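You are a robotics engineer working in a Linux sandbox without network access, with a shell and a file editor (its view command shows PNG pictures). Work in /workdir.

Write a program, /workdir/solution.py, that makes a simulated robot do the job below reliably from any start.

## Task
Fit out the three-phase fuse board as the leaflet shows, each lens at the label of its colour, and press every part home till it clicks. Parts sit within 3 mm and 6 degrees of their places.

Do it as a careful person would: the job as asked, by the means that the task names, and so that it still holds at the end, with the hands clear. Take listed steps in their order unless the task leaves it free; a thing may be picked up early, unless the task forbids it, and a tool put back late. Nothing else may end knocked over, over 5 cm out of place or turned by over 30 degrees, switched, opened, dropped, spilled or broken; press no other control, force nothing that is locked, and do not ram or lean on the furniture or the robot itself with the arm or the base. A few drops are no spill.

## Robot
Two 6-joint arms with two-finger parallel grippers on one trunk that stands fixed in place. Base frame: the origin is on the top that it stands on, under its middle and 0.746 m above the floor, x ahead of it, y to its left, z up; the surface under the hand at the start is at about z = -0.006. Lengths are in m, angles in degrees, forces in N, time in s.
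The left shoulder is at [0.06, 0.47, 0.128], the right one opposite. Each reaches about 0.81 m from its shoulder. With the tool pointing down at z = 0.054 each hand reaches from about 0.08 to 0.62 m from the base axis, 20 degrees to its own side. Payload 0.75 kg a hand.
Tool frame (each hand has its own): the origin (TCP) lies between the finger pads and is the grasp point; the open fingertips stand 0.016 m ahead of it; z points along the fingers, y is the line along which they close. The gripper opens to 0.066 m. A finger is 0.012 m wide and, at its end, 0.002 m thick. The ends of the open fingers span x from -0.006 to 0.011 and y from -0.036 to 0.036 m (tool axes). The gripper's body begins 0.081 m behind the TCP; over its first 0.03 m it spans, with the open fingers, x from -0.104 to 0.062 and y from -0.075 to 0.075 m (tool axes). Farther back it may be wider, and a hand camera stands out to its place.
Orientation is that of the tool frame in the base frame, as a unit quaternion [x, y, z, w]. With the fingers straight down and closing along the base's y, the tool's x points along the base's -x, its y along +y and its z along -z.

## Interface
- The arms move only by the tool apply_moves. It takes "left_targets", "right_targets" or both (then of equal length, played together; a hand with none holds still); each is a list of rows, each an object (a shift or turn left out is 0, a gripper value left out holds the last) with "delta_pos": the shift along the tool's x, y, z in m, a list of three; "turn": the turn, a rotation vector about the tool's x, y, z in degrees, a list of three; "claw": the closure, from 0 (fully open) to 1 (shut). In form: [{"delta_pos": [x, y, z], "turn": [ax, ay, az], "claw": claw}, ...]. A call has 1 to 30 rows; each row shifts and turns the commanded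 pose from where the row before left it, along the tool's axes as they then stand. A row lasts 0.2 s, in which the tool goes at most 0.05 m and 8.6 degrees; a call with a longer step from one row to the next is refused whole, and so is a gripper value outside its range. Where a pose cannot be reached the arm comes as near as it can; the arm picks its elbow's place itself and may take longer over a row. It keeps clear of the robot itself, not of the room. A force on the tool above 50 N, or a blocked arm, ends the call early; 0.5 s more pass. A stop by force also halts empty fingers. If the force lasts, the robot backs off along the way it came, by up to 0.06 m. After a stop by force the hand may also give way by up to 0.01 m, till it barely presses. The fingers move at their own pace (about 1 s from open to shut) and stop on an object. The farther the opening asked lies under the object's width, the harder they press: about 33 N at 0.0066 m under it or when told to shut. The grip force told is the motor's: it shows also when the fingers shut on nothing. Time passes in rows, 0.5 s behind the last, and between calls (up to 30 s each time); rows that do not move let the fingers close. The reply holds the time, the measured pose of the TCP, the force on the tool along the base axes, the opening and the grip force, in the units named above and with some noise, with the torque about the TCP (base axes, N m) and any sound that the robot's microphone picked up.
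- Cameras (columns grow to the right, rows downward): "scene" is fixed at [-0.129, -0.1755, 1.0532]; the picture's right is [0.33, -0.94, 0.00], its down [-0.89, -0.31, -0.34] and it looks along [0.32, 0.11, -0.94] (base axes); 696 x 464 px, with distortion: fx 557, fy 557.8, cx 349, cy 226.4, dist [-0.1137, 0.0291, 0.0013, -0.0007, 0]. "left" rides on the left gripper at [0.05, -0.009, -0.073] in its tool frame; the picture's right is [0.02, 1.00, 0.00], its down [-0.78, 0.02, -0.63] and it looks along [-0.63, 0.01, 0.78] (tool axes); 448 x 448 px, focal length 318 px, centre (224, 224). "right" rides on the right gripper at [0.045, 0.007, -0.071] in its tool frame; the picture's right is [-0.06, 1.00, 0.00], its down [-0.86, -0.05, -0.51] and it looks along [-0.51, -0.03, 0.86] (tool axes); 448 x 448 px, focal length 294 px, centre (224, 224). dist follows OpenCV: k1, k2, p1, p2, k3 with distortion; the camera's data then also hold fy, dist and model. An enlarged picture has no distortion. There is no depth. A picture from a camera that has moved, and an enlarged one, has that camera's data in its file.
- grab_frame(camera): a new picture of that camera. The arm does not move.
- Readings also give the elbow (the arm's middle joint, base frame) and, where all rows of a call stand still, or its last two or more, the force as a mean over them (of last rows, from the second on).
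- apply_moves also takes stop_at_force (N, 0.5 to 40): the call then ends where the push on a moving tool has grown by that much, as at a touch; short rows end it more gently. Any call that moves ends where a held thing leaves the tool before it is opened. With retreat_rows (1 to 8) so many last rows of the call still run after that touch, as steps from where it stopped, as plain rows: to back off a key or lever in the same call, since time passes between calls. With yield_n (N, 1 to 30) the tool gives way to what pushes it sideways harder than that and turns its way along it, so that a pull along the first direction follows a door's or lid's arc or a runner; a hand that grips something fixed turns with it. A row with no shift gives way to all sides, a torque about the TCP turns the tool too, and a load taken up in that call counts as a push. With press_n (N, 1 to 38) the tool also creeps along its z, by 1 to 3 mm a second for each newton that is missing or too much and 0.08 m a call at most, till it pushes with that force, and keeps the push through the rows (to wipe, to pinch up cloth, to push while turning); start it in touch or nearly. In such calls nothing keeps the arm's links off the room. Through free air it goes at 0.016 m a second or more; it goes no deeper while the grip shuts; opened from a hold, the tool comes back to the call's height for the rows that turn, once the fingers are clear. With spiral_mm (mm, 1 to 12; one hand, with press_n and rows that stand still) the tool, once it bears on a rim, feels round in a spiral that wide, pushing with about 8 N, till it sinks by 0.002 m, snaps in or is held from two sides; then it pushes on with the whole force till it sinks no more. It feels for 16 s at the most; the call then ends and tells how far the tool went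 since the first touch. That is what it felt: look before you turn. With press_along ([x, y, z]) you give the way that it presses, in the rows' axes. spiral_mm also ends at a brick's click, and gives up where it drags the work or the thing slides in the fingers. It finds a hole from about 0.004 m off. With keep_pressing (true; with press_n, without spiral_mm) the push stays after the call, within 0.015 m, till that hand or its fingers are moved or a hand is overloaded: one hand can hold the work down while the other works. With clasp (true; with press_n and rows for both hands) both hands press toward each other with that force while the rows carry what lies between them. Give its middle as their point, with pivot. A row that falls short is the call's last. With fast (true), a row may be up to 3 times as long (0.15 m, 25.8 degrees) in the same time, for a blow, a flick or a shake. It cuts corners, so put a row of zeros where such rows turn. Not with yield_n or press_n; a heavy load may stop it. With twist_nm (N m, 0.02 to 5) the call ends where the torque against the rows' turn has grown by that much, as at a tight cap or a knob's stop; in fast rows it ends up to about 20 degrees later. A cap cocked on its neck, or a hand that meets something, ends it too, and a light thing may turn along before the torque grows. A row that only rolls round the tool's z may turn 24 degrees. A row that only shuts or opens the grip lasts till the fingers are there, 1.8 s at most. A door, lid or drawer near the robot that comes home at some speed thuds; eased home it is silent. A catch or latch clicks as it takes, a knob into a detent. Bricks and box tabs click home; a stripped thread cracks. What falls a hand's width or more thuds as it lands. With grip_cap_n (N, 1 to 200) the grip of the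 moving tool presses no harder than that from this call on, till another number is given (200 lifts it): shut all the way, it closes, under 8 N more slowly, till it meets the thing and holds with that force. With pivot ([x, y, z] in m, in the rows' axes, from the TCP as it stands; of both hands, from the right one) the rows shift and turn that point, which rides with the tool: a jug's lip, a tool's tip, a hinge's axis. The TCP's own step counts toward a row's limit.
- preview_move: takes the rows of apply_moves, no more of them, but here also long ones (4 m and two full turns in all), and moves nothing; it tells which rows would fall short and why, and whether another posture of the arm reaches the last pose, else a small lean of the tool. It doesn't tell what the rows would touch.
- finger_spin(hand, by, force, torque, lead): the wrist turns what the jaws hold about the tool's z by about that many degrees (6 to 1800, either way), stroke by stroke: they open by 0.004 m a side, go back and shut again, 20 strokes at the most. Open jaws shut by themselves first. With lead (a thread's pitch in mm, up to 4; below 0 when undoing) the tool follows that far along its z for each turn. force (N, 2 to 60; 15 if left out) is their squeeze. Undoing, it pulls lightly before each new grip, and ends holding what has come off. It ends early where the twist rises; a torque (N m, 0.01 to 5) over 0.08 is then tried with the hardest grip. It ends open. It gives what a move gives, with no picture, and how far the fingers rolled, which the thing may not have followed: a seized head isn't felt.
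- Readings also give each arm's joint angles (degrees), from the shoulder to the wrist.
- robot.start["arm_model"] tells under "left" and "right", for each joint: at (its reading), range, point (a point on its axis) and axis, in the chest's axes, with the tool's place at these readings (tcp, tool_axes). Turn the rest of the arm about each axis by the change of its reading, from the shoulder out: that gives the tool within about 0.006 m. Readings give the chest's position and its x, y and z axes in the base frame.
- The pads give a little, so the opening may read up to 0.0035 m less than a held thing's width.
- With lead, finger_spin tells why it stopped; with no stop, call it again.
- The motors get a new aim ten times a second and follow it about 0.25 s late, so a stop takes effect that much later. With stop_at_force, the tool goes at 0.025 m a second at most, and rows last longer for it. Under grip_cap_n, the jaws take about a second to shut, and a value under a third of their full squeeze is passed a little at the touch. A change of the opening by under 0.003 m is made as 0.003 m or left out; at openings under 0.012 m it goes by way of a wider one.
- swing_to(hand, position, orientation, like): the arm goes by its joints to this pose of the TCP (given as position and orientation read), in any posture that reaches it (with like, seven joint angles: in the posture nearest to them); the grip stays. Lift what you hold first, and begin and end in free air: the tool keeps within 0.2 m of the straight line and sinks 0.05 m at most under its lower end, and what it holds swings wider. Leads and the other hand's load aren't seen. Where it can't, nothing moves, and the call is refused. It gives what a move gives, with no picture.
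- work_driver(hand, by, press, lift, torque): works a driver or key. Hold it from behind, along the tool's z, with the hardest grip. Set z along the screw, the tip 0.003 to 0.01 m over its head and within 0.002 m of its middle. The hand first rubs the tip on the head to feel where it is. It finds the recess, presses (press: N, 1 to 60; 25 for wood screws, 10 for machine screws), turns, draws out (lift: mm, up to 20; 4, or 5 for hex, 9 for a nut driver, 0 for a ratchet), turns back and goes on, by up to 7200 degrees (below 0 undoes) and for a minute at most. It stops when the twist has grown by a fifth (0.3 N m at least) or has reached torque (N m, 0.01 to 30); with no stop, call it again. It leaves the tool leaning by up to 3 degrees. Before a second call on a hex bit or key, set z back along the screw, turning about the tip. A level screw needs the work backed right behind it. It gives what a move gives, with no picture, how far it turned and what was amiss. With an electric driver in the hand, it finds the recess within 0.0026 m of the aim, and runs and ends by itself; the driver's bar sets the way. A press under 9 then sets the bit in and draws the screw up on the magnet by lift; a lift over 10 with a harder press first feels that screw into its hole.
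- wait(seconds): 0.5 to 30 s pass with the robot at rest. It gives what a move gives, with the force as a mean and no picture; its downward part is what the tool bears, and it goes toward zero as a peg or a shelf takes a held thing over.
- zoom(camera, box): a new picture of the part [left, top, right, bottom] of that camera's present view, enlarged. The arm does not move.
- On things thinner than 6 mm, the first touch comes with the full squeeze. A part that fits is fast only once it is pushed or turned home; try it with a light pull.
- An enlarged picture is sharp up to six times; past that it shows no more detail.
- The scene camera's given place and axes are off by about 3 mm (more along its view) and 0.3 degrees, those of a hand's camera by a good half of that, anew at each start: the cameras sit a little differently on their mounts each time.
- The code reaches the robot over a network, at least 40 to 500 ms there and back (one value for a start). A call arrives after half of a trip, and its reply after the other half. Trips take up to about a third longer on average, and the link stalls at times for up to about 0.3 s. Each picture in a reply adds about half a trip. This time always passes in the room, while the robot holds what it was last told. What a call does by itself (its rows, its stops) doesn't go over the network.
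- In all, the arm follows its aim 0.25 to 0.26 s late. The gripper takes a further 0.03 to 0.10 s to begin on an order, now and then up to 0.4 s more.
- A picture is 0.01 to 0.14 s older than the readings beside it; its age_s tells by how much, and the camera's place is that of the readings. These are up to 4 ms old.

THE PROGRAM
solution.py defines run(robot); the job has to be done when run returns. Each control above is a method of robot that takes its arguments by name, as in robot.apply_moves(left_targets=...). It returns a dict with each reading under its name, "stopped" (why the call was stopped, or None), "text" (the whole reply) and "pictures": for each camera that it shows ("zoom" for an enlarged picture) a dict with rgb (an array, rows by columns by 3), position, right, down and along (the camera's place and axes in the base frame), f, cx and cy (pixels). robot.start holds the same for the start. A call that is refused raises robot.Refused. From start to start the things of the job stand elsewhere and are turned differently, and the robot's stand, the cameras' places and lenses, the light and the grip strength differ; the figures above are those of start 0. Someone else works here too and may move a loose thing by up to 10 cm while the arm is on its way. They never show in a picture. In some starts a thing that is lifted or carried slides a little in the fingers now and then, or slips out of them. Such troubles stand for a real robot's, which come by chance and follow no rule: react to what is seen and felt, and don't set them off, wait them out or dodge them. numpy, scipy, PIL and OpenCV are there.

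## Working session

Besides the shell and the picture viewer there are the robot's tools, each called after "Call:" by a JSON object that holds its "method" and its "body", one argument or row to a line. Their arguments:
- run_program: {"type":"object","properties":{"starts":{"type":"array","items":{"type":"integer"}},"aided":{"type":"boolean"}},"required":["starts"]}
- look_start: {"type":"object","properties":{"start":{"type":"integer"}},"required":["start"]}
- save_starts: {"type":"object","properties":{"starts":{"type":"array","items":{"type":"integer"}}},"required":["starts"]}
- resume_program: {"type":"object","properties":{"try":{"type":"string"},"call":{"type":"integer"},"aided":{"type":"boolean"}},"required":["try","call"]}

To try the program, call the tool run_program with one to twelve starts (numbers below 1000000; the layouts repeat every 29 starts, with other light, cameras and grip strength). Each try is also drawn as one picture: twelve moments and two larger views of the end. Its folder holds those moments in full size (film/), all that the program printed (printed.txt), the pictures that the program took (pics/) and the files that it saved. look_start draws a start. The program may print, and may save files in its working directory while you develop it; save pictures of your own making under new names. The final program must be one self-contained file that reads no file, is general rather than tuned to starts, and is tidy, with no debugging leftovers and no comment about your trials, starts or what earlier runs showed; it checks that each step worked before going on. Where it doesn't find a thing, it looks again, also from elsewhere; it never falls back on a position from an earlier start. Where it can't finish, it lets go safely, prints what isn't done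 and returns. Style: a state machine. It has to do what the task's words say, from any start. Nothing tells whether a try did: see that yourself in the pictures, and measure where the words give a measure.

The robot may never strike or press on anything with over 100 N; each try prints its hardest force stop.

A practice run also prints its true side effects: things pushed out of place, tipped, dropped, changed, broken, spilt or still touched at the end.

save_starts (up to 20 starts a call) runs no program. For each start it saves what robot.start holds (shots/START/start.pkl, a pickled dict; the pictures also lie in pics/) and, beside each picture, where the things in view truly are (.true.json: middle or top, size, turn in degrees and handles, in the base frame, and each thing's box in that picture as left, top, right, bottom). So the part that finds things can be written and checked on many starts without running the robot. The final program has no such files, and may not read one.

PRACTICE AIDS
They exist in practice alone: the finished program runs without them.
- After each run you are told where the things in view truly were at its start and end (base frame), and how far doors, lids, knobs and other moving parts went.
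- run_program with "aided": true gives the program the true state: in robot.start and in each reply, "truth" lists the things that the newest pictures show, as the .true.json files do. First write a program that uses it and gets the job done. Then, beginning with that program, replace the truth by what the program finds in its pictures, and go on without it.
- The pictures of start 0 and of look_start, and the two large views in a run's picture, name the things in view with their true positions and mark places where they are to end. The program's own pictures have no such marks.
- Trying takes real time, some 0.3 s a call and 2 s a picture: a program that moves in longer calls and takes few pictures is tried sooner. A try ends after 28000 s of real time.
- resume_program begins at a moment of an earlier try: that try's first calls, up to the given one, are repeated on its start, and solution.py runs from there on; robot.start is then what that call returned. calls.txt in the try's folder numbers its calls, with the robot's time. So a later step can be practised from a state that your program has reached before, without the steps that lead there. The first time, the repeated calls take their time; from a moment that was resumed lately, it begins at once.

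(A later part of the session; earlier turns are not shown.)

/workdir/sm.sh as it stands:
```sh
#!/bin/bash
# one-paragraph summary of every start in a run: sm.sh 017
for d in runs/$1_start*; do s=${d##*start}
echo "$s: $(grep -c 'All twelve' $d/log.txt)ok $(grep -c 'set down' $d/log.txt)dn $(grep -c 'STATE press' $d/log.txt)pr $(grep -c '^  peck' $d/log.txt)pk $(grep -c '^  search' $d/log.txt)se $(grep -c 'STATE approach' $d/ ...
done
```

Call:
{"method": "run_program", "body": {
  "starts": [62,63,64,65],
  "aided": true
}}

```text
start 62: the program ran to its end; ended at 830 s after 567 calls; force stops 0; side effects: none; picture: runs/018_start62/film.png
truly, at the start (base frame, m): porcelain fuse base middle [0.222, 0.338, 0.009], turned 104.0 degrees; porcelain fuse base middle [0.373, 0.251, 0.023], turned 148.0 degrees; porcelain fuse base middle [0.393, 0.14, 0.023], turned 164.0 degrees; panel lamp body middle [0.437, -0.197, 0.027], turned 14.0 degrees; panel lamp body middle [0.483, -0.271, 0.027], turned -147.0 degrees; panel lamp body middle [0.387, -0.327, 0.027], turned -61.0 degrees; porcelain fuse carrier middle [0.232, 0.274, 0.02], turned 135.0 degrees; porcelain fuse carrier middle [0.495, 0.247, 0.014], turned -76.0 degrees; porcelain fuse carrier middle [0.289, 0.136, 0.026], turned 6.0 degrees; lamp lens middle [0.254, -0.327, 0.017], turned 87.0 degrees; lamp lens middle [0.271, -0.475, 0.005], turned -81.0 degrees; lamp lens middle [0.329, -0.231, 0.017], turned 91.0 degrees; three-phase fuse board middle [0.354, -0.049, 0.026], turned -88.0 degrees; fuse board kit board middle [0.354, -0.049, 0.012], turned -88.0 degrees; fuse board leaflet middle [0.615, -0.044, 0.13], turned -87.0 degrees; yellow link lead middle [0.279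, 0.493, -0.005]
truly, at the end (base frame, m): porcelain fuse base middle [0.324, 0.019, 0.055], turned 92.0 degrees; porcelain fuse base middle [0.327, -0.05, 0.055], turned 93.0 degrees; porcelain fuse base middle [0.33, -0.12, 0.055], turned -88.0 degrees; panel lamp body middle [0.401, 0.023, 0.046], turned 46.0 degrees; panel lamp body middle [0.407, -0.117, 0.046], turned 104.0 degrees; panel lamp body middle [0.404, -0.047, 0.046], turned -59.0 degrees; porcelain fuse carrier middle [0.33, -0.12, 0.077], turned 92.0 degrees; porcelain fuse carrier middle [0.324, 0.019, 0.077], turned 92.0 degrees; porcelain fuse carrier middle [0.327, -0.05, 0.077], turned -87.0 degrees; lamp lens middle [0.401, 0.023, 0.068], turned 179.0 degrees; lamp lens middle [0.404, -0.047, 0.068], turned 67.0 degrees; lamp lens middle [0.407, -0.117, 0.068], turned 168.0 degrees; yellow link lead middle [0.279, 0.493, -0.005]; yellow link plug middle [0.292, -0.571, -0.002], turned 132.0 degrees; yellow link lead middle [0.36, -0.534, -0.005]; yellow link plug middle [0.317, -0.604, -0.002], turned 140.0 degrees

start 63: the program ran to its end; ended at 662 s after 488 calls; force stops 0; side effects: none; picture: runs/018_start63/film.png
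truly, at the start (base frame, m): porcelain fuse base middle [0.287, 0.297, 0.026], turned -82.0 degrees; porcelain fuse base middle [0.176, 0.24, 0.026], turned 150.0 degrees; porcelain fuse base middle [0.356, 0.132, 0.028], turned -120.0 degrees; panel lamp body middle [0.444, -0.213, 0.033], turned 141.0 degrees; panel lamp body middle [0.499, -0.365, 0.032], turned 112.0 degrees; panel lamp body middle [0.367, -0.377, 0.032], turned -106.0 degrees; porcelain fuse carrier middle [0.255, 0.211, 0.025], turned 75.0 degrees; porcelain fuse carrier middle [0.384, 0.366, 0.017], turned 72.0 degrees; porcelain fuse carrier middle [0.256, 0.113, 0.031], turned -165.0 degrees; lamp lens middle [0.312, -0.265, 0.022], turned 127.0 degrees; lamp lens middle [0.261, -0.403, 0.022], turned -79.0 degrees; lamp lens middle [0.276, -0.35, 0.022], turned 148.0 degrees; three-phase fuse board middle [0.336, -0.062, 0.031], turned -81.0 degrees; fuse board kit board middle [0.336, -0.062, 0.017], turned -81.0 degrees; fuse board leaflet middle [0.588, -0.053, 0.14], turned -80.0 degrees; yellow link plug middle [0.179, 0.422, 0.003], turned 100.0 degrees
truly, at the end (base frame, m): porcelain fuse base middle [0.308, -0.067, 0.06], turned -80.0 degrees; porcelain fuse base middle [0.32, -0.135, 0.06], turned -81.0 degrees; porcelain fuse base middle [0.297, 0.002, 0.06], turned -80.0 degrees; panel lamp body middle [0.373, 0.015, 0.051], turned -150.0 degrees; panel lamp body middle [0.396, -0.123, 0.051], turned 153.0 degrees; panel lamp body middle [0.384, -0.054, 0.051], turned -96.0 degrees; porcelain fuse carrier middle [0.32, -0.135, 0.083], turned -81.0 degrees; porcelain fuse carrier middle [0.308, -0.067, 0.082], turned -80.0 degrees; porcelain fuse carrier middle [0.297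, 0.002, 0.082], turned -80.0 degrees; lamp lens middle [0.373, 0.015, 0.073], turned 14.0 degrees; lamp lens middle [0.384, -0.054, 0.073], turned -115.0 degrees; lamp lens middle [0.396, -0.123, 0.073], turned 33.0 degrees; yellow link lead middle [0.252, 0.469, 0.001]; yellow link plug middle [0.183, 0.5, 0.003], turned 124.0 degrees; yellow link plug middle [0.179, 0.422, 0.003], turned 100.0 degrees; yellow link plug middle [0.364, -0.558, 0.003], turned 111.0 degrees

start 64: the program ran to its end; ended at 775 s after 531 calls; force stops 0; side effects: none; picture: runs/018_start64/film.png
truly, at the start (base frame, m): porcelain fuse base middle [0.368, 0.22, 0.021], turned -13.0 degrees; porcelain fuse base middle [0.392, 0.108, 0.028], turned -93.0 degrees; porcelain fuse base middle [0.444, 0.037, 0.025], turned 33.0 degrees; panel lamp body middle [0.439, -0.324, 0.032], turned -35.0 degrees; panel lamp body middle [0.409, -0.524, 0.021], turned -62.0 degrees; panel lamp body middle [0.167, -0.209, 0.021], turned 34.0 degrees; porcelain fuse carrier middle [0.51, 0.161, 0.013], turned -36.0 degrees; porcelain fuse carrier middle [0.268, 0.248, 0.015], turned 87.0 degrees; porcelain fuse carrier middle [0.338, 0.053, 0.025], turned 140.0 degrees; lamp lens middle [0.21, -0.377, 0.023], turned -99.0 degrees; lamp lens middle [0.286, -0.308, 0.023], turned 45.0 degrees; lamp lens middle [0.249, -0.459, 0.023], turned 43.0 degrees; three-phase fuse board middle [0.326, -0.141, 0.032], turned -93.0 degrees; fuse board kit board middle [0.326, -0.141, 0.017], turned -93.0 degrees; fuse board leaflet middle [0.589, -0.151, 0.138], turned -93.0 degrees; yellow link lead middle [0.271, 0.338, 0.001]
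truly, at the end (base frame, m): porcelain fuse base middle [0.303, -0.07, 0.06], turned -93.0 degrees; porcelain fuse base middle [0.299, -0.139, 0.06], turned -93.0 degrees; porcelain fuse base middle [0.295, -0.208, 0.06], turned -93.0 degrees; panel lamp body middle [0.372, -0.213, 0.052], turned -74.0 degrees; panel lamp body middle [0.38, -0.074, 0.052], turned -65.0 degrees; panel lamp body middle [0.376, -0.144, 0.052], turned -119.0 degrees; porcelain fuse carrier middle [0.303, -0.07, 0.083], turned 87.0 degrees; porcelain fuse carrier middle [0.299, -0.139, 0.083], turned 87.0 degrees; porcelain fuse carrier middle [0.295, -0.209, 0.083], turned 87.0 degrees; lamp lens middle [0.38, -0.074, 0.074], turned -107.0 degrees; lamp lens middle [0.376, -0.144, 0.074], turned -18.0 degrees; lamp lens middle [0.372, -0.213, 0.074], turned 41.0 degrees; yellow link plug middle [0.289, 0.416, 0.004], turned 16.0 degrees; yellow link plug middle [0.183, 0.387, 0.004], turned 52.0 degrees; yellow link lead middle [0.271, 0.338, 0.001]; yellow link plug middle [0.132, -0.608, 0.004], turned 97.0 degrees

start 65: the program ran to its end; ended at 742 s after 563 calls; force stops 0; side effects: none; picture: runs/018_start65/film.png
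truly, at the start (base frame, m): porcelain fuse base middle [0.159, 0.161, 0.012], turned 6.0 degrees; porcelain fuse base middle [0.458, 0.207, 0.019], turned 69.0 degrees; porcelain fuse base middle [0.408, 0.02, 0.024], turned 86.0 degrees; panel lamp body middle [0.445, -0.232, 0.03], turned -105.0 degrees; panel lamp body middle [0.202, -0.327, 0.03], turned -50.0 degrees; panel lamp body middle [0.305, -0.374, 0.03], turned -108.0 degrees; porcelain fuse carrier middle [0.238, 0.223, 0.024], turned 1.0 degrees; porcelain fuse carrier middle [0.361, 0.251, 0.018], turned 113.0 degrees; porcelain fuse carrier middle [0.27, 0.052, 0.029], turned 85.0 degrees; lamp lens middle [0.213, -0.415, 0.021], turned -82.0 degrees; lamp lens middle [0.307, -0.291, 0.021], turned -98.0 degrees; lamp lens middle [0.214, -0.48, 0.021], turned 99.0 degrees; three-phase fuse board middle [0.32, -0.128, 0.03], turned -89.0 degrees; fuse board kit board middle [0.32, -0.128, 0.016], turned -89.0 degrees; fuse board leaflet middle [0.58, -0.111, 0.14], turned -90.0 degrees; yellow link lead middle [0.278, 0.363, 0.0]
truly, at the end (base frame, m): porcelain fuse base middle [0.294, -0.196, 0.058], turned 91.0 degrees; porcelain fuse base middle [0.292, -0.06, 0.058], turned 92.0 degrees; porcelain fuse base middle [0.293, -0.128, 0.058], turned 91.0 degrees; panel lamp body middle [0.37, -0.194, 0.049], turned -63.0 degrees; panel lamp body middle [0.369, -0.127, 0.049], turned -64.0 degrees; panel lamp body middle [0.367, -0.059, 0.049], turned -62.0 degrees; porcelain fuse carrier middle [0.294, -0.196, 0.08], turned -89.0 degrees; porcelain fuse carrier middle [0.293, -0.128, 0.08], turned -89.0 degrees; porcelain fuse carrier middle [0.292, -0.06, 0.08], turned 92.0 degrees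; lamp lens middle [0.367, -0.059, 0.071], turned -20.0 degrees; lamp lens middle [0.369, -0.127, 0.071], turned -97.0 degrees; lamp lens middle [0.37, -0.194, 0.071], turned -159.0 degrees; yellow link plug middle [0.241, 0.42, 0.003], turned 66.0 degrees; yellow link lead middle [0.286, -0.617, 0.0]; yellow link plug middle [0.202, -0.624, 0.003], turned 117.0 degrees; yellow link plug middle [0.248, -0.699, 0.003], turned 141.0 degrees
```

```bash
cd /workdir && ./sm.sh 018; grep -E "nudge|inspect|Traceback|All twelve" runs/018_start*/log.txt | cut -c1-220 | head -80; cat build.sh; wc -l src/*.py
```

```text
62: 1ok 5dn 0pr 12pk 10se 21ap 1ho | 367:align: the fuse carrier cannot be made out in the fingers|371:route: the fuse carrier cannot be made out in the fingers|375:route: the fuse carrier cannot be made out in the fingers|379:route: the fuse carrier cannot be made out in the fingers|
63: 1ok 4dn 0pr 12pk 9se 16ap 0ho | 252:pop|
64: 1ok 4dn 0pr 12pk 8se 16ap 0ho | 
65: 1ok 5dn 2pr 12pk 9se 18ap 0ho | 
runs/018_start62/log.txt:56 t79 STATE nudge
runs/018_start62/log.txt:  nudge 43.3 left [375 250 23] [421 250 35] [376 250 35] 0
runs/018_start62/log.txt:  nudged [0.9 0.3 1.1] [2.6 -0.9 3.0]
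runs/018_start62/log.txt:  nudged [1.6 -0.8 1.1] [8.6 -4.5 -1.8]
runs/018_start62/log.txt:  nudged [0.25 0.22 -0.01] [-1.6 -0.7 -5.5]
runs/018_start62/log.txt:155 t237 STATE nudge
runs/018_start62/log.txt:  nudge 34.9 right [487 -271 29] [502 -294 51] [480 -255 51] 0
runs/018_start62/log.txt:  nudged [-0.41 0.48 0.33] [0.8 1.1 3.3]
runs/018_start62/log.txt:  nudged [0.09 0.18 0.95] [11.7 5.0 -1.0]
runs/018_start62/log.txt:  nudged [0.34 -0.64 0.04] [0.7 -0.2 -5.1]
runs/018_start62/log.txt:266 t402 STATE nudge
runs/018_start62/log.txt:  nudge 56.5 left [497 246 14] [496 211 36] [496 256 36] 0
runs/018_start62/log.txt:  nudged [0.12 0.12 0.22] [1.2 -1.3 3.7]
runs/018_start62/log.txt:  nudged [1.4 1.5 0.7] [11.7 -6.6 -1.3]
runs/018_start62/log.txt:  nudged [0.30 0.94 -0.79] [-0.3 0.7 -4.8]
runs/018_start62/log.txt:467 t687 STATE nudge
runs/018_start62/log.txt:  nudge 57.9 right [274 -475 11] [277 -501 33] [277 -456 33] 0
runs/018_start62/log.txt:  nudged [-0.30 0.00 -0.13] [1.1 0.9 3.5]
runs/018_start62/log.txt:  nudged [0.11 -0.57 -0.12] [-5.0 -2.0 0.4]
runs/018_start62/log.txt:  nudged [-1.4 0.2 -1.2] [0.1 2.0 -5.2]
runs/018_start62/log.txt:563 t820 STATE inspect
runs/018_start62/log.txt:  inspect [0.99 0.97 0.98 0.64 0.65 0.64]
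runs/018_start62/log.txt:  PRINT All twelve parts have clicked home.
runs/018_start63/log.txt:72 t94 STATE nudge
runs/018_start63/log.txt:  nudge 32.7 left [175 240 27] [197 283 49] [174 244 49] 0
runs/018_start63/log.txt:  nudged [-0.83 -0.02 -0.67] [-0.9 -1.8 2.7]
runs/018_start63/log.txt:  nudged [0.49 0.29 -0.19] [-0.6 6.3 2.1]
runs/018_start63/log.txt:  nudged [-0.1 -1.2 -0.5] [-0.9 -0.8 -4.8]
runs/018_start63/log.txt:175 t245 STATE nudge
runs/018_start63/log.txt:  nudge 37.4 right [497 -364 34] [514 -388 56] [491 -349 56] 0
runs/018_start63/log.txt:  nudged [-0.2 -1.2 1.0] [0.7 -0.2 2.9]
runs/018_start63/log.txt:  nudged [0.27 -0.17 0.32] [10.7 3.1 -1.6]
runs/018_start63/log.txt:  nudged [0.4 1.2 0.6] [0.4 0.8 -4.3]
runs/018_start63/log.txt:266 t362 STATE nudge
runs/018_start63/log.txt:  nudge 61.9 left [384 364 18] [401 389 30] [379 350 30] 0
runs/018_start63/log.txt:  nudged [0.52 -0.10 0.73] [0.4 -1.1 2.6]
runs/018_start63/log.txt:  nudged [0.94 -0.62 0.64] [8.4 -1.7 -1.7]
runs/018_start63/log.txt:  nudged [-0.53 -0.02 0.72] [0.2 -0.9 -4.6]
runs/018_start63/log.txt:397 t550 STATE nudge
runs/018_start63/log.txt:  nudge 37.4 right [261 -399 29] [263 -428 41] [263 -383 41] 0
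runs/018_start63/log.txt:  nudged [-0.63 0.11 -0.58] [0.8 1.2 3.0]
runs/018_start63/log.txt:  nudged [1.3 -0.7 -0.7] [-4.5 -3.9 0.0]
runs/018_start63/log.txt:  nudged [0.37 -0.75 -0.73] [-0.3 2.0 -4.3]
runs/018_start63/log.txt:484 t653 STATE inspect
runs/018_start63/log.txt:  inspect [0.98 0.99 0.98 0.41 0.67 0.76]
runs/018_start63/log.txt:  PRINT All twelve parts have clicked home.
runs/018_start64/log.txt:83 t115 STATE nudge
runs/018_start64/log.txt:  nudge 29.1 left [444 40 27] [483 14 48] [444 36 48] 30.0
runs/018_start64/log.txt:  nudged [0.11 -0.31 -0.50] [1.2 -2.2 3.1]
runs/018_start64/log.txt:  nudged [2.8 0.6 5.6] [8.7 -11.9 -1.5]
runs/018_start64/log.txt:  nudged [-0.7 -0.6 3.3] [-2.2 2.8 -4.3]
runs/018_start64/log.txt:197 t303 STATE nudge
runs/018_start64/log.txt:  nudge 34.3 right [441 -324 34] [453 -348 56] [430 -309 56] 0
runs/018_start64/log.txt:  nudged [0.28 0.15 0.17] [0.5 0.2 4.0]
runs/018_start64/log.txt:  nudged [0.2 0.9 2.3] [8.9 2.6 -0.3]
runs/018_start64/log.txt:  nudged [-0.71 0.41 -0.02] [-1.1 -0.7 -5.2]
runs/018_start64/log.txt:294 t442 STATE nudge
runs/018_start64/log.txt:  nudge 28.6 left [340 54 26] [360 25 38] [338 64 38] 0
runs/018_start64/log.txt:  nudged [-0.8 -1.2 0.9] [0.3 -2.3 1.9]
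runs/018_start64/log.txt:  nudged [3.4 0.4 4.9] [7.3 -11.2 -0.9]
runs/018_start64/log.txt:  nudged [-0.7 0.8 1.2] [-0.1 0.4 -5.0]
runs/018_start64/log.txt:430 t642 STATE nudge
runs/018_start64/log.txt:  nudge 23.0 right [214 -375 28] [216 -399 50] [216 -354 50] 0
runs/018_start64/log.txt:  nudged [0.5 -1.6 0.0] [1.5 -1.2 3.9]
runs/018_start64/log.txt:  nudged [-0.49 0.29 0.20] [-3.5 -7.2 6.1]
runs/018_start64/log.txt:  nudged [-1.6 1.7 -0.2] [-1.5 2.1 -5.0]
runs/018_start64/log.txt:527 t766 STATE inspect
runs/018_start64/log.txt:  inspect [0.97 0.93 0.98 0.64 0.51 0.57]
runs/018_start64/log.txt:  PRINT All twelve parts have clicked home.
runs/018_start65/log.txt:66 t86 STATE nudge
runs/018_start65/log.txt:  nudge 24.5 left [403 17 27] [363 -2 48] [402 20 48] 15.0
runs/018_start65/log.txt:  nudged [-0.5 -0.2 1.2] [1.1 -2.6 3.9]
runs/018_start65/log.txt:  nudged [-1.4 -2.1 1.0] [-11.0 12.1 0.0]
runs/018_start65/log.txt:  nudged [0.89 0.23 0.37] [-0.2 0.7 -5.1]
runs/018_start65/log.txt:192 t270 STATE nudge
runs/018_start65/log.txt:  nudge 26.8 right [437 -235 34] [448 -259 56] [426 -220 56] 0
runs/018_start65/log.txt:  nudged [1.0 -0.1 0.2] [1.3 -0.2 3.5]
runs/018_start65/log.txt:  nudged [0.2 1.0 0.9] [-6.2 -5.0 1.3]
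runs/018_start65/log.txt:  nudged [0.51 -0.88 -0.52] [0.3 1.4 -4.7]
runs/018_start65/log.txt:340 t447 STATE nudge
cd /workdir
if [ "$1" = final ]; then cat src/*.py | grep -v '#D$' > solution.py; else cat src/*.py exp/debug.py $1 > solution.py; fi
python3 -m py_compile solution.py && wc -l solution.py
    95 src/a_geom.py
   103 src/b_shape.py
   104 src/c_models.py
   211 src/d_view.py
    77 src/e_kin.py
   208 src/f_arm.py
    97 src/g_terrain.py
   114 src/h_parts.py
   156 src/i_bench.py
   230 src/j_routes.py
   579 src/k_job.py
  1974 total
```

```bash
cd /workdir && bash build.sh final && grep -nE "note\(|show\(|dbg|FORCE_NUDGE|traceback|desc|_r\b|open\(|truth" solution.py; python3 -m pyflakes solution.py 2>&1 | head; awk '{ if (length($0)>m) m=length($0) } END {print m}' solution.py; sed -n 1,520p solution.py
```

```text
1932 solution.py
python3.13: No module named pyflakes
141
"""Fits out the three-phase fuse board: bases, lamp bodies, carriers, lenses."""
import itertools

import cv2
import numpy as np
from scipy.spatial import ConvexHull
from scipy.spatial.transform import Rotation

MM = 0.001
X, Y, Z = np.eye(3)


# ---------------------------------------------------------------- poses

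def rot(vector):
    """Rotation matrix (or matrices) of a rotation vector in degrees."""
    vector = np.array(vector, float)
    return Rotation.from_rotvec(vector.reshape(-1, 3), degrees=True).as_matrix().reshape(vector.shape + (3,))


def rotvec(T):
    """Rotation vector in degrees of a pose or a rotation matrix."""
    return Rotation.from_matrix(T[..., :3, :3]).as_rotvec(degrees=True)


def pose(R=np.eye(3), p=(0, 0, 0)):
    R, p = np.asarray(R, float), np.asarray(p, float)
    T = np.zeros(np.broadcast_shapes(R.shape[:-2], p.shape[:-1]) + (4, 4))
    T[..., :3, :3], T[..., :3, 3], T[..., 3, 3] = R, p, 1
    return T


def shift(p):
    return pose(p=p)


def turn(vector):
    return pose(rot(vector))


def inv(T):
    return np.linalg.inv(T)


def apply(T, points):
    """Points mapped by a pose, or by each of a stack of poses."""
    moved = np.asarray(points) @ np.swapaxes(T[..., :3, :3], -1, -2)
    return moved + (T[..., None, :3, 3] if np.ndim(points) > 1 else T[..., :3, 3])


def norm(v):
    return np.linalg.norm(v, axis=-1)


def unit(v):
    return v / np.maximum(norm(v), 1e-12)[..., None]


def angle(a, b):
    return np.degrees(np.arccos(np.clip(np.sum(unit(a) * unit(b), -1), -1, 1)))


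def lever(offset):
    """Maps a body's shift and turn to those of its point that lies at that offset."""
    return np.block([[np.eye(3), np.cross(offset, np.eye(3))], [np.zeros((3, 3)), np.eye(3)]])


def between(A, B, fractions):
    """Poses on the straight way from A to B."""
    f = np.asarray(fractions, float)[:, None]
    return pose(A[:3, :3] @ rot(f * rotvec(inv(A) @ B)), A[:3, 3] + f * (B[:3, 3] - A[:3, 3]))


def difference(A, B):
    """Shift (m) and turn (rad) about its own origin that bring pose B to pose A."""
    return np.r_[A[:3, 3] - B[:3, 3], np.radians(rotvec(A[:3, :3] @ B[:3, :3].T))]


def nudged(T, step):
    """The pose T after a shift and turn as difference() gives them."""
    return pose(rot(np.degrees(step[3:])) @ T[:3, :3], T[:3, 3] + step[:3])


def aligning(a, b):
    """The least rotation that turns direction a into direction b."""
    axis = np.cross(a, b)
    if norm(axis) < 1e-9:
        axis = np.cross(a, [0.3, 0.5, 0.8])
    return rot(unit(axis) * angle(a, b))


def certainty(metres, degrees):
    """Information matrix of a pose that is known that well."""
    sigma = np.r_[np.broadcast_to(metres, 3), np.radians(np.broadcast_to(degrees, 3))]
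    return np.diag(sigma ** -2.0)


# ---------------------------------------------------------------- shapes

WHITE, BRASS, BLACK, STEEL, GLASS, BROWN, HOLE, LABEL, WOOD, GREEN = range(10)


def circle(radius, z, x=0.0, y=0.0, n=28):
    a = np.arange(n) * 2 * np.pi / n
    return np.c_[x + radius * np.cos(a), y + radius * np.sin(a), np.full(n, z)]


def oblong(length, width, z, x=0.0, y=0.0, radius=0.0):
    """Outline of a level rectangle with rounded corners."""
    points = []
    for k, (sx, sy) in enumerate([(1, 1), (-1, 1), (-1, -1), (1, -1)]):
        for a in np.radians(90 * k + np.linspace(0, 90, 4 if radius else 1)):
            points.append([x + sx * (length / 2 - radius) + radius * np.cos(a),
                           y + sy * (width / 2 - radius) + radius * np.sin(a), z])
    return np.array(points)


def block(length, width, low, high, x=0.0, y=0.0, radius=0.0, bevel=0.0):
    rings = [oblong(length, width, z, x, y, radius) for z in (low, high - bevel)]
    if bevel:
        rings.append(oblong(length - 2 * bevel, width - 2 * bevel, high, x, y, radius - bevel))
    return np.vstack(rings)


def lathe(profile, x=0.0, y=0.0, n=28):
    return np.vstack([circle(radius, z, x, y, n) for radius, z in profile])


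def frustum(*levels):
    """Corners of a solid given as (z, x from, x to, y from, y to) at some levels."""
    return np.array([(x, y, z) for z, x0, x1, y0, y1 in levels for x in (x0, x1) for y in (y0, y1)], float)


class Shape:
    """A rigid thing made of convex solids, with flat marks on level faces (given in mm).

    A solid is (points, material); a mark is (outline, material, side), with side +1 for a
    mark that is seen from above and -1 for one that is seen from below.
    """

    def __init__(self, solids, marks=(), scale=1.0, spacing=1.5):
        k = scale * MM
        self.corners, self.planes, self.materials = [], [], []
        self.marks = [(np.asarray(outline) * k, material, side) for outline, material, side in marks]
        edges = []
        for points, material in solids:
            hull = ConvexHull(np.asarray(points, float))
            normals = hull.equations[:, :3]
            self.corners.append(hull.points[hull.vertices] * k)
            self.planes.append(np.unique(hull.equations.round(5), axis=0) * [1, 1, 1, k])
            self.materials.append(material)
            for face, slot in np.argwhere(hull.neighbors > np.arange(len(normals))[:, None]):
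                one, two = normals[face], normals[hull.neighbors[face, slot]]
                if one @ two < 0.99999:
                    a, b = hull.points[np.delete(hull.simplices[face], slot)]
                    edges.append((a, b, one, two, one + two, material, len(self.planes) - 1))
        for outline, material, side in marks:
            for a, b in zip(outline, np.roll(outline, -1, 0)):
                edges.append((a, b, side * Z, 0 * Z, np.cross(b - a, Z), material, -1))
        a, b, one, two, out, material, owner = map(np.array, zip(*edges))
        counts = np.maximum(1, np.round(norm(b - a) / spacing)).astype(int)
        which = np.repeat(np.arange(len(a)), counts)
        along = np.concatenate([(np.arange(n) + 0.5) / n for n in counts])
        self.point = (a[which] + along[:, None] * (b - a)[which]) * k
        self.tangent = ((b - a) / counts[:, None])[which] * k
        self.faces = np.stack([one[which], two[which]])
        self.outward, self.material, self.owner = out[which], material[which], owner[which]
        everything = np.vstack(self.corners)
        self.hull = everything[ConvexHull(everything).vertices]
        self.middle = (everything.min(0) + everything.max(0)) / 2
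        self.radius = norm(everything - self.middle).max()

    def hits(self, eye, points):
        """For each solid, where the rays from eye (0) through the points (1) enter it."""
        entries = np.full((len(self.planes), len(points)), np.inf)
        rays = points - eye
        directions = unit(rays)
        for entry, planes, corners in zip(entries, self.planes, self.corners):
            middle = corners.mean(0)
            near = np.flatnonzero(norm(np.cross(directions, middle - eye)) < norm(corners - middle).max())
            height = planes[:, :3] @ eye + planes[:, 3]
            slope = rays[near] @ planes[:, :3].T + 1e-15
            t = -height / slope
            enter = np.where(slope < 0, t, 0).max(1, initial=0)
            leave = np.where(slope > 0, t, np.inf).min(1, initial=np.inf)
            entry[near] = np.where(enter < leave, enter, np.inf)
        return entries

    def outline(self, eye):
        """Edge samples that show from eye, and the material behind each (-1: none of its own)."""
        facing = np.sum(self.faces * unit(eye - self.point), -1)
        index = np.flatnonzero(np.where(self.owner < 0, facing[0] > 0.15, facing[0] * facing[1] < 0))
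        entries = self.hits(eye, self.point[index])
        entries[np.arange(len(entries))[:, None] == self.owner[index]] = np.inf
        first = entries.min(0)
        behind = np.where(np.isfinite(first), np.array(self.materials)[entries.argmin(0)], -1)
        shows = (1 - first) * norm(eye - self.point[index]) < 0.3 * MM
        return index[shows], behind[shows]


# ---------------------------------------------------------------- the kit (mm, at scale 1)
# The board's frame lies in the middle of its top, x toward the labels. A part's frame lies in
# the face that it is seated on, with the board's axes once it is fitted.

COLUMNS = (72, 0, -72)
FUSE_ROW, LAMP_ROW, LABEL_ROW = -28, 52, 80.5
MAT_LEVEL, TABLE_LEVEL = -42, -54
SIDES = (-1, 1)
DOME = [(16.45 * np.cos(a), 13 + 12 * np.sin(a)) for a in np.radians([0, 15, 30, 45, 60, 75, 88])]
SOLIDS = {
    "base": [(block(78, 36, 0, 24, radius=4, bevel=1.5), WHITE)]
    + [(lathe([(2.9, -9), (2.9, 0)], x=26 * k, n=12), BRASS) for k in SIDES],
    "lamp": [(lathe([(10.9, -24), (10.9, 0)]), BLACK), (lathe([(18.85, 0), (18.85, 7.8), (17.8, 9)]), BLACK),
             (lathe([(11.95, 9), (11.95, 15.8), (11, 17)]), STEEL), (lathe([(5.7, 17), (5.3, 19), (3.4, 21)], n=16), STEEL)],
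    "carrier": [(block(60, 30, 0, 10, radius=4, bevel=1.5), WHITE), (block(50, 18, 10, 26, radius=5.5, bevel=2.3), WHITE)]
    + [(block(14, 4, -13, 0, x=20 * k), BRASS) for k in SIDES],
    "lens": [(lathe([(16.45, 0)] + DOME), GLASS)]}
MARKS = {
    "base": [(oblong(14.8, 4.8, 24, x=20 * k), HOLE, 1) for k in SIDES]
    + [(circle(3, 24, x=33 * k, n=14), BRASS, 1) for k in SIDES],
    "lamp": [(circle(18.85, 7.8), BLACK, 1), (circle(17.8, 9), BLACK, 1), (circle(11.95, 15.8), STEEL, 1), (circle(11, 17), BLACK, 1)],
    "carrier": [], "lens": [(circle(12, 0), GLASS, -1)]}
SEATS = {"base": (FUSE_ROW, 0, 0), "lamp": (LAMP_ROW, 0, 0), "carrier": (FUSE_ROW, 0, 24), "lens": (LAMP_ROW, 0, 9)}
ENTRY = {"base": 9, "lamp": 24, "carrier": 13, "lens": 8}  # the height over its seat at which a part enters it


def seat_place(kind, column):
    return np.array(SEATS[kind]) + COLUMNS[column] * Y


def part_shapes(scale):
    return {kind: Shape(SOLIDS[kind], MARKS[kind], scale) for kind in SOLIDS}


def showing(kind, place=0):
    """The solids and marks of a part that still show once it is fitted."""
    return ([(points + place, material) for points, material in SOLIDS[kind] if points[:, 2].min() >= 0],
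            [(outline + place, material, side) for outline, material, side in MARKS[kind] if side > 0])


def board_shape(scale, fitted=()):
    """The board with the parts that are fitted, each given as (kind, column)."""
    solids = [(block(176, 236, MAT_LEVEL, -6, radius=4), WOOD), (block(180, 240, -6, 0, radius=6), BROWN)]
    marks = []
    for y in COLUMNS:
        marks += [(circle(11.3, 0, LAMP_ROW, y), HOLE, 1), (oblong(11, 40, 0, LABEL_ROW, y), LABEL, 1)]
        marks += [(circle(3.3, 0, FUSE_ROW + 26 * k, y, n=12), HOLE, 1) for k in SIDES]
    for kind, column in fitted:
        more_solids, more_marks = showing(kind, seat_place(kind, column))
        solids, marks = solids + more_solids, marks + more_marks
    return Shape(solids, marks, scale, spacing=2.5)


def print_shape(scale):
    """The labels and the lamps' holes on the board."""
    return Shape([(block(11, 40, -1, 0, LABEL_ROW, y), LABEL) for y in COLUMNS]
                 + [(lathe([(11.3, -1), (11.3, 0)], LAMP_ROW, y), HOLE) for y in COLUMNS], [], scale, spacing=20)


def kit_shape(scale):
    """The mat with its racks and the blocks round the board."""
    solids = [(block(270, 760, TABLE_LEVEL, MAT_LEVEL, radius=8), GREEN)]
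    for y, k in itertools.product((196, 264, 332), SIDES):
        solids += [(block(64, 5, MAT_LEVEL, MAT_LEVEL + 11, 52, y + 8.5 * k), WOOD),
                   (block(48, 5, MAT_LEVEL, MAT_LEVEL + 15, -62, y + 7.5 * k), WOOD)]
    solids += [(block(6, 196, MAT_LEVEL, MAT_LEVEL + 26, 52 + 15 * k, -260), WOOD) for k in SIDES]
    return Shape(solids + [(block(200, 260, MAT_LEVEL, MAT_LEVEL + 14), WOOD)], [], scale, spacing=5)


def leaflet_shape(side, height=290, margin=0):
    """One end of the leaflet's stand, from its front corner on."""
    ends = sorted([side * margin, -side * 260])
    return Shape([(frustum((0, -margin, 0.73 * height, *ends), (height, 0.73 * height - margin - 1, 0.73 * height, *ends)),
                   WHITE)], spacing=100)


def stand_shape(shoulders):
    """The arms' feet and the camera mast between them, from the table up."""
    solids = [(lathe([(58, 0), (58, 30)]), BLACK), (lathe([(25, 0), (25, 300)]), BLACK)]
    for x, y, _ in np.array(shoulders) / MM:
        solids += [(block(330, 220, 0, 12, x - 60, y), BLACK), (lathe([(95, 0), (90, 25)], x, y), BLACK),
                   (lathe([(62, 0), (55, 170)], x, y), BLACK)]
    return Shape(solids, spacing=100)


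TABLE = Shape([(block(780, 1380, -1, 0, -10), WOOD)], spacing=100)
WALLS = Shape([(block(200, 1800, 0, 900, 490), WHITE)] + [(block(1200, 200, 0, 900, 0, 830 * k), WHITE) for k in SIDES],
              spacing=100)


# ---------------------------------------------------------------- the gripper (mm, tool frame)

FINGER = (frustum((17, -2, 7.5, 0, 1.5), (-35, -22, 19, 5.4, 24)),
          frustum((-35, -22, 19, 5.4, 24), (-43, -25, 26.5, 6.5, 26), (-50, -26, 28, 7, 27), (-56, -24, 25, 7, 27)))


def finger_solids(opening):
    return [(points + [0, opening / MM / 2, 0]) * [1, k, 1] for points in FINGER for k in SIDES]


def finger_shape(opening):
    return Shape([(points, BLACK) for points in finger_solids(opening)], spacing=2.5)


# ---------------------------------------------------------------- pictures

class View:
    """A picture without distortion, with its camera's pose T and what stands before the lens."""

    def __init__(self, picture, T=None):
        axes = np.c_[picture["right"], picture["down"], picture["along"]]
        self.T = pose(Rotation.from_matrix(axes).as_matrix(), picture["position"]) if T is None else T
        self.f = picture["f"]
        self.centre = np.array([picture["cx"], picture["cy"]]) - 0.5
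        self.rgb = cv2.GaussianBlur(np.asarray(picture["rgb"], np.float32), (0, 0), 0.8)
        self.size = np.array(self.rgb.shape[1::-1])
        self.covered = np.zeros(self.rgb.shape[:2], np.uint8)
        self.strange = np.ones(self.rgb.shape[:2], np.float32)

    def project(self, points):
        local = (points - self.T[:3, 3]) @ self.T[:3, :3]
        return self.centre + self.f * local[..., :2] / np.maximum(local[..., 2:], 0.002)

    def magnification(self, point):
        """Pixels to a millimetre at that point."""
        return self.f * MM / max((point - self.T[:3, 3]) @ self.T[:3, 2], 0.03)

    def rays(self, pixels):
        flat = (np.asarray(pixels, float) - self.centre) / self.f
        return unit(np.concatenate([flat, np.ones_like(flat[..., :1])], -1) @ self.T[:3, :3].T)

    def on_level(self, pixels, height):
        """Where the pixels' rays meet a level plane."""
        rays = self.rays(pixels)
        return self.T[:3, 3] + rays * (height - self.T[2, 3]) / np.minimum(rays[..., 2:], -1e-3)

    def silhouette(self, shape, T, grow=0, only=None):
        """Mask of a shape, or only of its solids of one material, grown by some pixels."""
        mask = np.zeros_like(self.covered)
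        for corners, material in zip(shape.corners, shape.materials):
            points = apply(T, corners)
            depth = (points - self.T[:3, 3]) @ self.T[:3, 2] - 0.01
            ahead, behind = depth > 0, depth <= 0
            if ahead.any() and only in (None, material):
                part = (depth[ahead, None] / (depth[ahead, None] - depth[behind]))[..., None]
                cuts = points[ahead, None] * (1 - part) + points[behind] * part
                pixels = np.round(self.project(np.vstack([points[ahead], *cuts])) * 4).astype(np.int32)
                cv2.fillConvexPoly(mask, cv2.convexHull(pixels), 1, shift=2)
        return grown(mask, grow)

    def free(self, pixels, covered):
        """Which pixels lie in the picture and are not covered."""
        inside = np.all((pixels > 2) & (pixels < self.size - 3), -1)
        u, v = np.clip(np.round(pixels), 0, self.size - 1).astype(int).T
        return inside & (covered[v, u] == 0)


def grown(mask, pixels):
    size = 2 * int(round(abs(pixels))) + 1
    kernel = cv2.getStructuringElement(cv2.MORPH_ELLIPSE, (size, size))
    return cv2.dilate(mask, kernel) if pixels > 0 else cv2.erode(mask, kernel)


def sample(image, pixels):
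    """The image's values at a two-dimensional array of pixel positions."""
    return cv2.remap(image, np.ascontiguousarray(pixels, np.float32), None, cv2.INTER_LINEAR,
                     borderMode=cv2.BORDER_REPLICATE)


class Outline:
    """The samples of a shape's outline that a picture shows."""

    def __init__(self, shape, T, view, covered):
        self.view = view
        index, behind = shape.outline(apply(inv(T), view.T[:3, 3]))
        world = apply(T, shape.point[index])
        pixels = view.project(world)
        keep = view.free(pixels, covered) & ((world - view.T[:3, 3]) @ view.T[:3, 2] > 0.01)
        index, behind, world, self.pixels = index[keep], behind[keep], world[keep], pixels[keep]
        self.count, self.share, self.points = len(index), len(index) / max(len(keep), 1), shape.point[index]
        self.along = view.project(world + shape.tangent[index] @ T[:3, :3].T) - self.pixels
        out = view.project(world + 1e-5 * shape.outward[index] @ T[:3, :3].T) - self.pixels
        across = unit(self.along[:, ::-1] * [1, -1])
        self.across = across * np.where(np.sum(across * out, 1) < 0, -1, 1)[:, None]
        material = shape.material[index]
        faint = behind == material
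        self.length = np.minimum(norm(self.along), 12) * np.where(faint & (shape.owner[index] >= 0), 0.3, 1)
        self.dark = ((material == HOLE) | (material == BRASS) & (behind == WHITE)) & ~faint
        self.pale = np.isin(material, (WHITE, STEEL)) & ~faint


class Edges(Outline):
    """The edges that a picture has near a shape's outline, up to reach pixels across it."""

    def __init__(self, shape, T, view, covered, reach):
        super().__init__(shape, T, view, covered)
        if not self.count:
            return
        steps = np.arange(-int(reach) - 3, int(reach) + 4)
        line = self.pixels[:, None] + steps[None, :, None] * self.across[:, None]
        aside = (unit(self.along) * np.clip(norm(self.along) / 3, 1, 3)[:, None])[:, None]
        profile = sum(sample(view.rgb, line + k * aside) for k in (-1, 0, 1)) / 3
        change = profile[:, 2:] - profile[:, :-2]
        lighter = change.mean(2)
        step = np.sqrt(lighter ** 2 + 2 * np.sum((change - lighter[..., None]) ** 2, 2))
        before, peak, after = step[:, :-2], step[:, 1:-1], step[:, 2:]
        self.offset = steps[2:-2] + np.clip(
            0.5 * (after - before) / np.maximum(2 * peak - before - after, 1e-6), -0.5, 0.5)
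        contrast = peak / (profile[:, 2:-2].mean(2) + 40)
        strength = np.where((peak >= before) & (peak > after), np.clip((contrast - 0.025) / 0.12, 0, 1), 0)
        strength *= np.sqrt(peak / np.maximum(cv2.dilate(peak, np.ones((1, 7), np.uint8)), 1e-6))
        paler = profile[:, 3:-1].min(2) > profile[:, 1:-3].min(2)
        wrong = np.where(paler, self.pale[:, None], self.dark[:, None])
        self.strength = strength * np.where(wrong, 0.4, 1)

    def match(self, T, spread):
        """For each sample: the way to its likeliest edge in pixels, and how much that counts."""
        moved = np.sum((self.view.project(apply(T, self.points)) - self.pixels) * self.across, 1)
        miss = self.offset - moved[:, None]
        likely = self.strength / (1 + (miss / spread) ** 2) ** 2
        best = np.arange(self.count), likely.argmax(1)
        return miss[best], likely[best]

    def slopes(self, T):
        """How the samples move across their edges as the shape shifts and turns."""
        world = apply(T, self.points)
        axes = self.view.T[:3, :3]
        local = (world - self.view.T[:3, 3]) @ axes
        depth = local[:, 2:]
        pull = np.c_[self.across, -np.sum(self.across * local[:, :2] / depth, 1)] * self.view.f / depth @ axes.T
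        return np.c_[pull, np.cross(world - T[:3, 3], pull)]


class Fit:
    """A shape's pose as refined on the edges in some pictures.

    T is the pose, information what the pictures tell of it, support the share of the outline
    that lies on edges and seen the outline's length in pixels.
    """

    def __init__(self, shape, T, views, prior, reaches=(10, 5, 3), covered=None, expected=None):
        expected = T if expected is None else expected
        covered = covered or [view.covered for view in views]
        self.support, self.seen, self.information = 0.0, 0.0, np.zeros((6, 6))
        for reach in reaches:
            found = [Edges(shape, T, view, mask, reach) for view, mask in zip(views, covered)]
            found = [edges for edges in found if edges.count]
            for spread in np.geomspace(reach, max(reach / 2.5, 1.0), 4):
                self.information, pull = np.zeros((6, 6)), prior @ difference(expected, T)
                for edges in found:
                    miss, likely = edges.match(T, spread)
                    slopes = edges.slopes(T)
                    weighted = slopes.T * (likely * edges.length / (6 * spread ** 2))
                    self.information += weighted @ slopes
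                    pull += weighted @ miss
                T = nudged(T, np.linalg.solve(self.information + prior, pull))
        self.T = T
        self.seen = sum(edges.length.sum() for edges in found)
        self.share = max((edges.share for edges in found), default=0)
        if found:
            self.support = sum(edges.length @ np.minimum(1, 2 * edges.match(T, 2.0)[1]) for edges in found) / self.seen


BEARINGS = 16


def edge_maps(rgb, k):
    """For each bearing, where the picture (made k times as large) gets darker that way."""
    rgb = np.sqrt(cv2.resize(rgb, None, fx=k, fy=k, interpolation=cv2.INTER_AREA) + 10)
    gx, gy = (cv2.Sobel(rgb, cv2.CV_32F, *order, scale=0.125) for order in ((1, 0), (0, 1)))
    strongest = (gx ** 2 + gy ** 2).argmax(2)[..., None]
    pale = rgb.min(2)
    gx, gy = (np.take_along_axis(g, strongest, 2)[..., 0] for g in (gx, gy))
    sense = np.where(gx * cv2.Sobel(pale, cv2.CV_32F, 1, 0) + gy * cv2.Sobel(pale, cv2.CV_32F, 0, 1) > 0, -1, 1)
    size = np.hypot(gx, gy) + 1e-6
    crest = (size / cv2.dilate(size, np.ones((3, 3), np.uint8))) ** 2
    weight = np.clip((size - 0.06) / 0.25, 0, 1) * crest
    maps = []
    for a in np.arange(BEARINGS) * 2 * np.pi / BEARINGS:
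        match = (weight * np.maximum(sense * (gx * np.cos(a) + gy * np.sin(a)) / size, 0) ** 6).astype(np.float32)
        maps.append(cv2.blur(grown(match, 1), (3, 3)))
    return np.array(maps)


def bearing(across):
    return np.round(np.arctan2(across[..., 1], across[..., 0]) * BEARINGS / 2 / np.pi).astype(int) % BEARINGS


def coarse_poses(shape, T, view, covered, shift_px, turn_deg, zoom=0.0, count=3):
    """Poses near T, shifted, turned and scaled in the picture, at which the outline meets most edges."""
    edges = Edges(shape, T, view, covered, 0)
    if edges.count < 10:
        return [T]
    k = min(1.0, 16 / shift_px)
    maps = edge_maps(view.rgb, k)
    maps = np.maximum(maps, np.roll(maps, BEARINGS // 2, 0))
    reach, pad = int(shift_px * k), 80
    windows = np.lib.stride_tricks.sliding_window_view(
        np.pad(maps, ((0, 0), (pad, pad), (pad, pad))), (2 * reach + 1,) * 2, (1, 2))
    middle = edges.pixels.mean(0)
    arms = (edges.pixels - middle) @ [1, 1j]
    step = 3 / (k * np.abs(arms).max())
    turns, sizes = (step * np.arange(-n, n + 1) for n in np.round(np.array([np.radians(turn_deg), zoom]) / step))
    found = []
    for a, size in itertools.product(turns, np.exp(sizes)):
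        spots = (arms * size * np.exp(1j * a) + middle @ [1, 1j] + 0.5 + 0.5j) * k + (pad - reach) * (1 + 1j)
        score = np.tensordot(edges.length, windows[bearing(edges.across), spots.imag.astype(int), spots.real.astype(int)], 1)
        v, u = np.unravel_index(score.argmax(), score.shape)
        found.append((score[v, u], a, size, (u - reach) / k, (v - reach) / k))
    eye, ray = view.T[:3, 3], view.rays(middle)
    distance = norm(apply(T, edges.points) - eye).mean()
    return [pose(aligning(ray, view.rays(middle + (u, v))) @ rot(np.degrees(a) * ray), eye)
            @ shift(ray * distance * (1 / size - 1) - eye) @ T for _, a, size, u, v in sorted(found)[::-1][:count]]


# ---------------------------------------------------------------- kinematics

DOWN = np.diag([-1.0, 1.0, -1.0])
LINK_TO_TOOL = np.array([[0, 0, 1.0], [0, 1, 0], [-1, 0, 0]])
```

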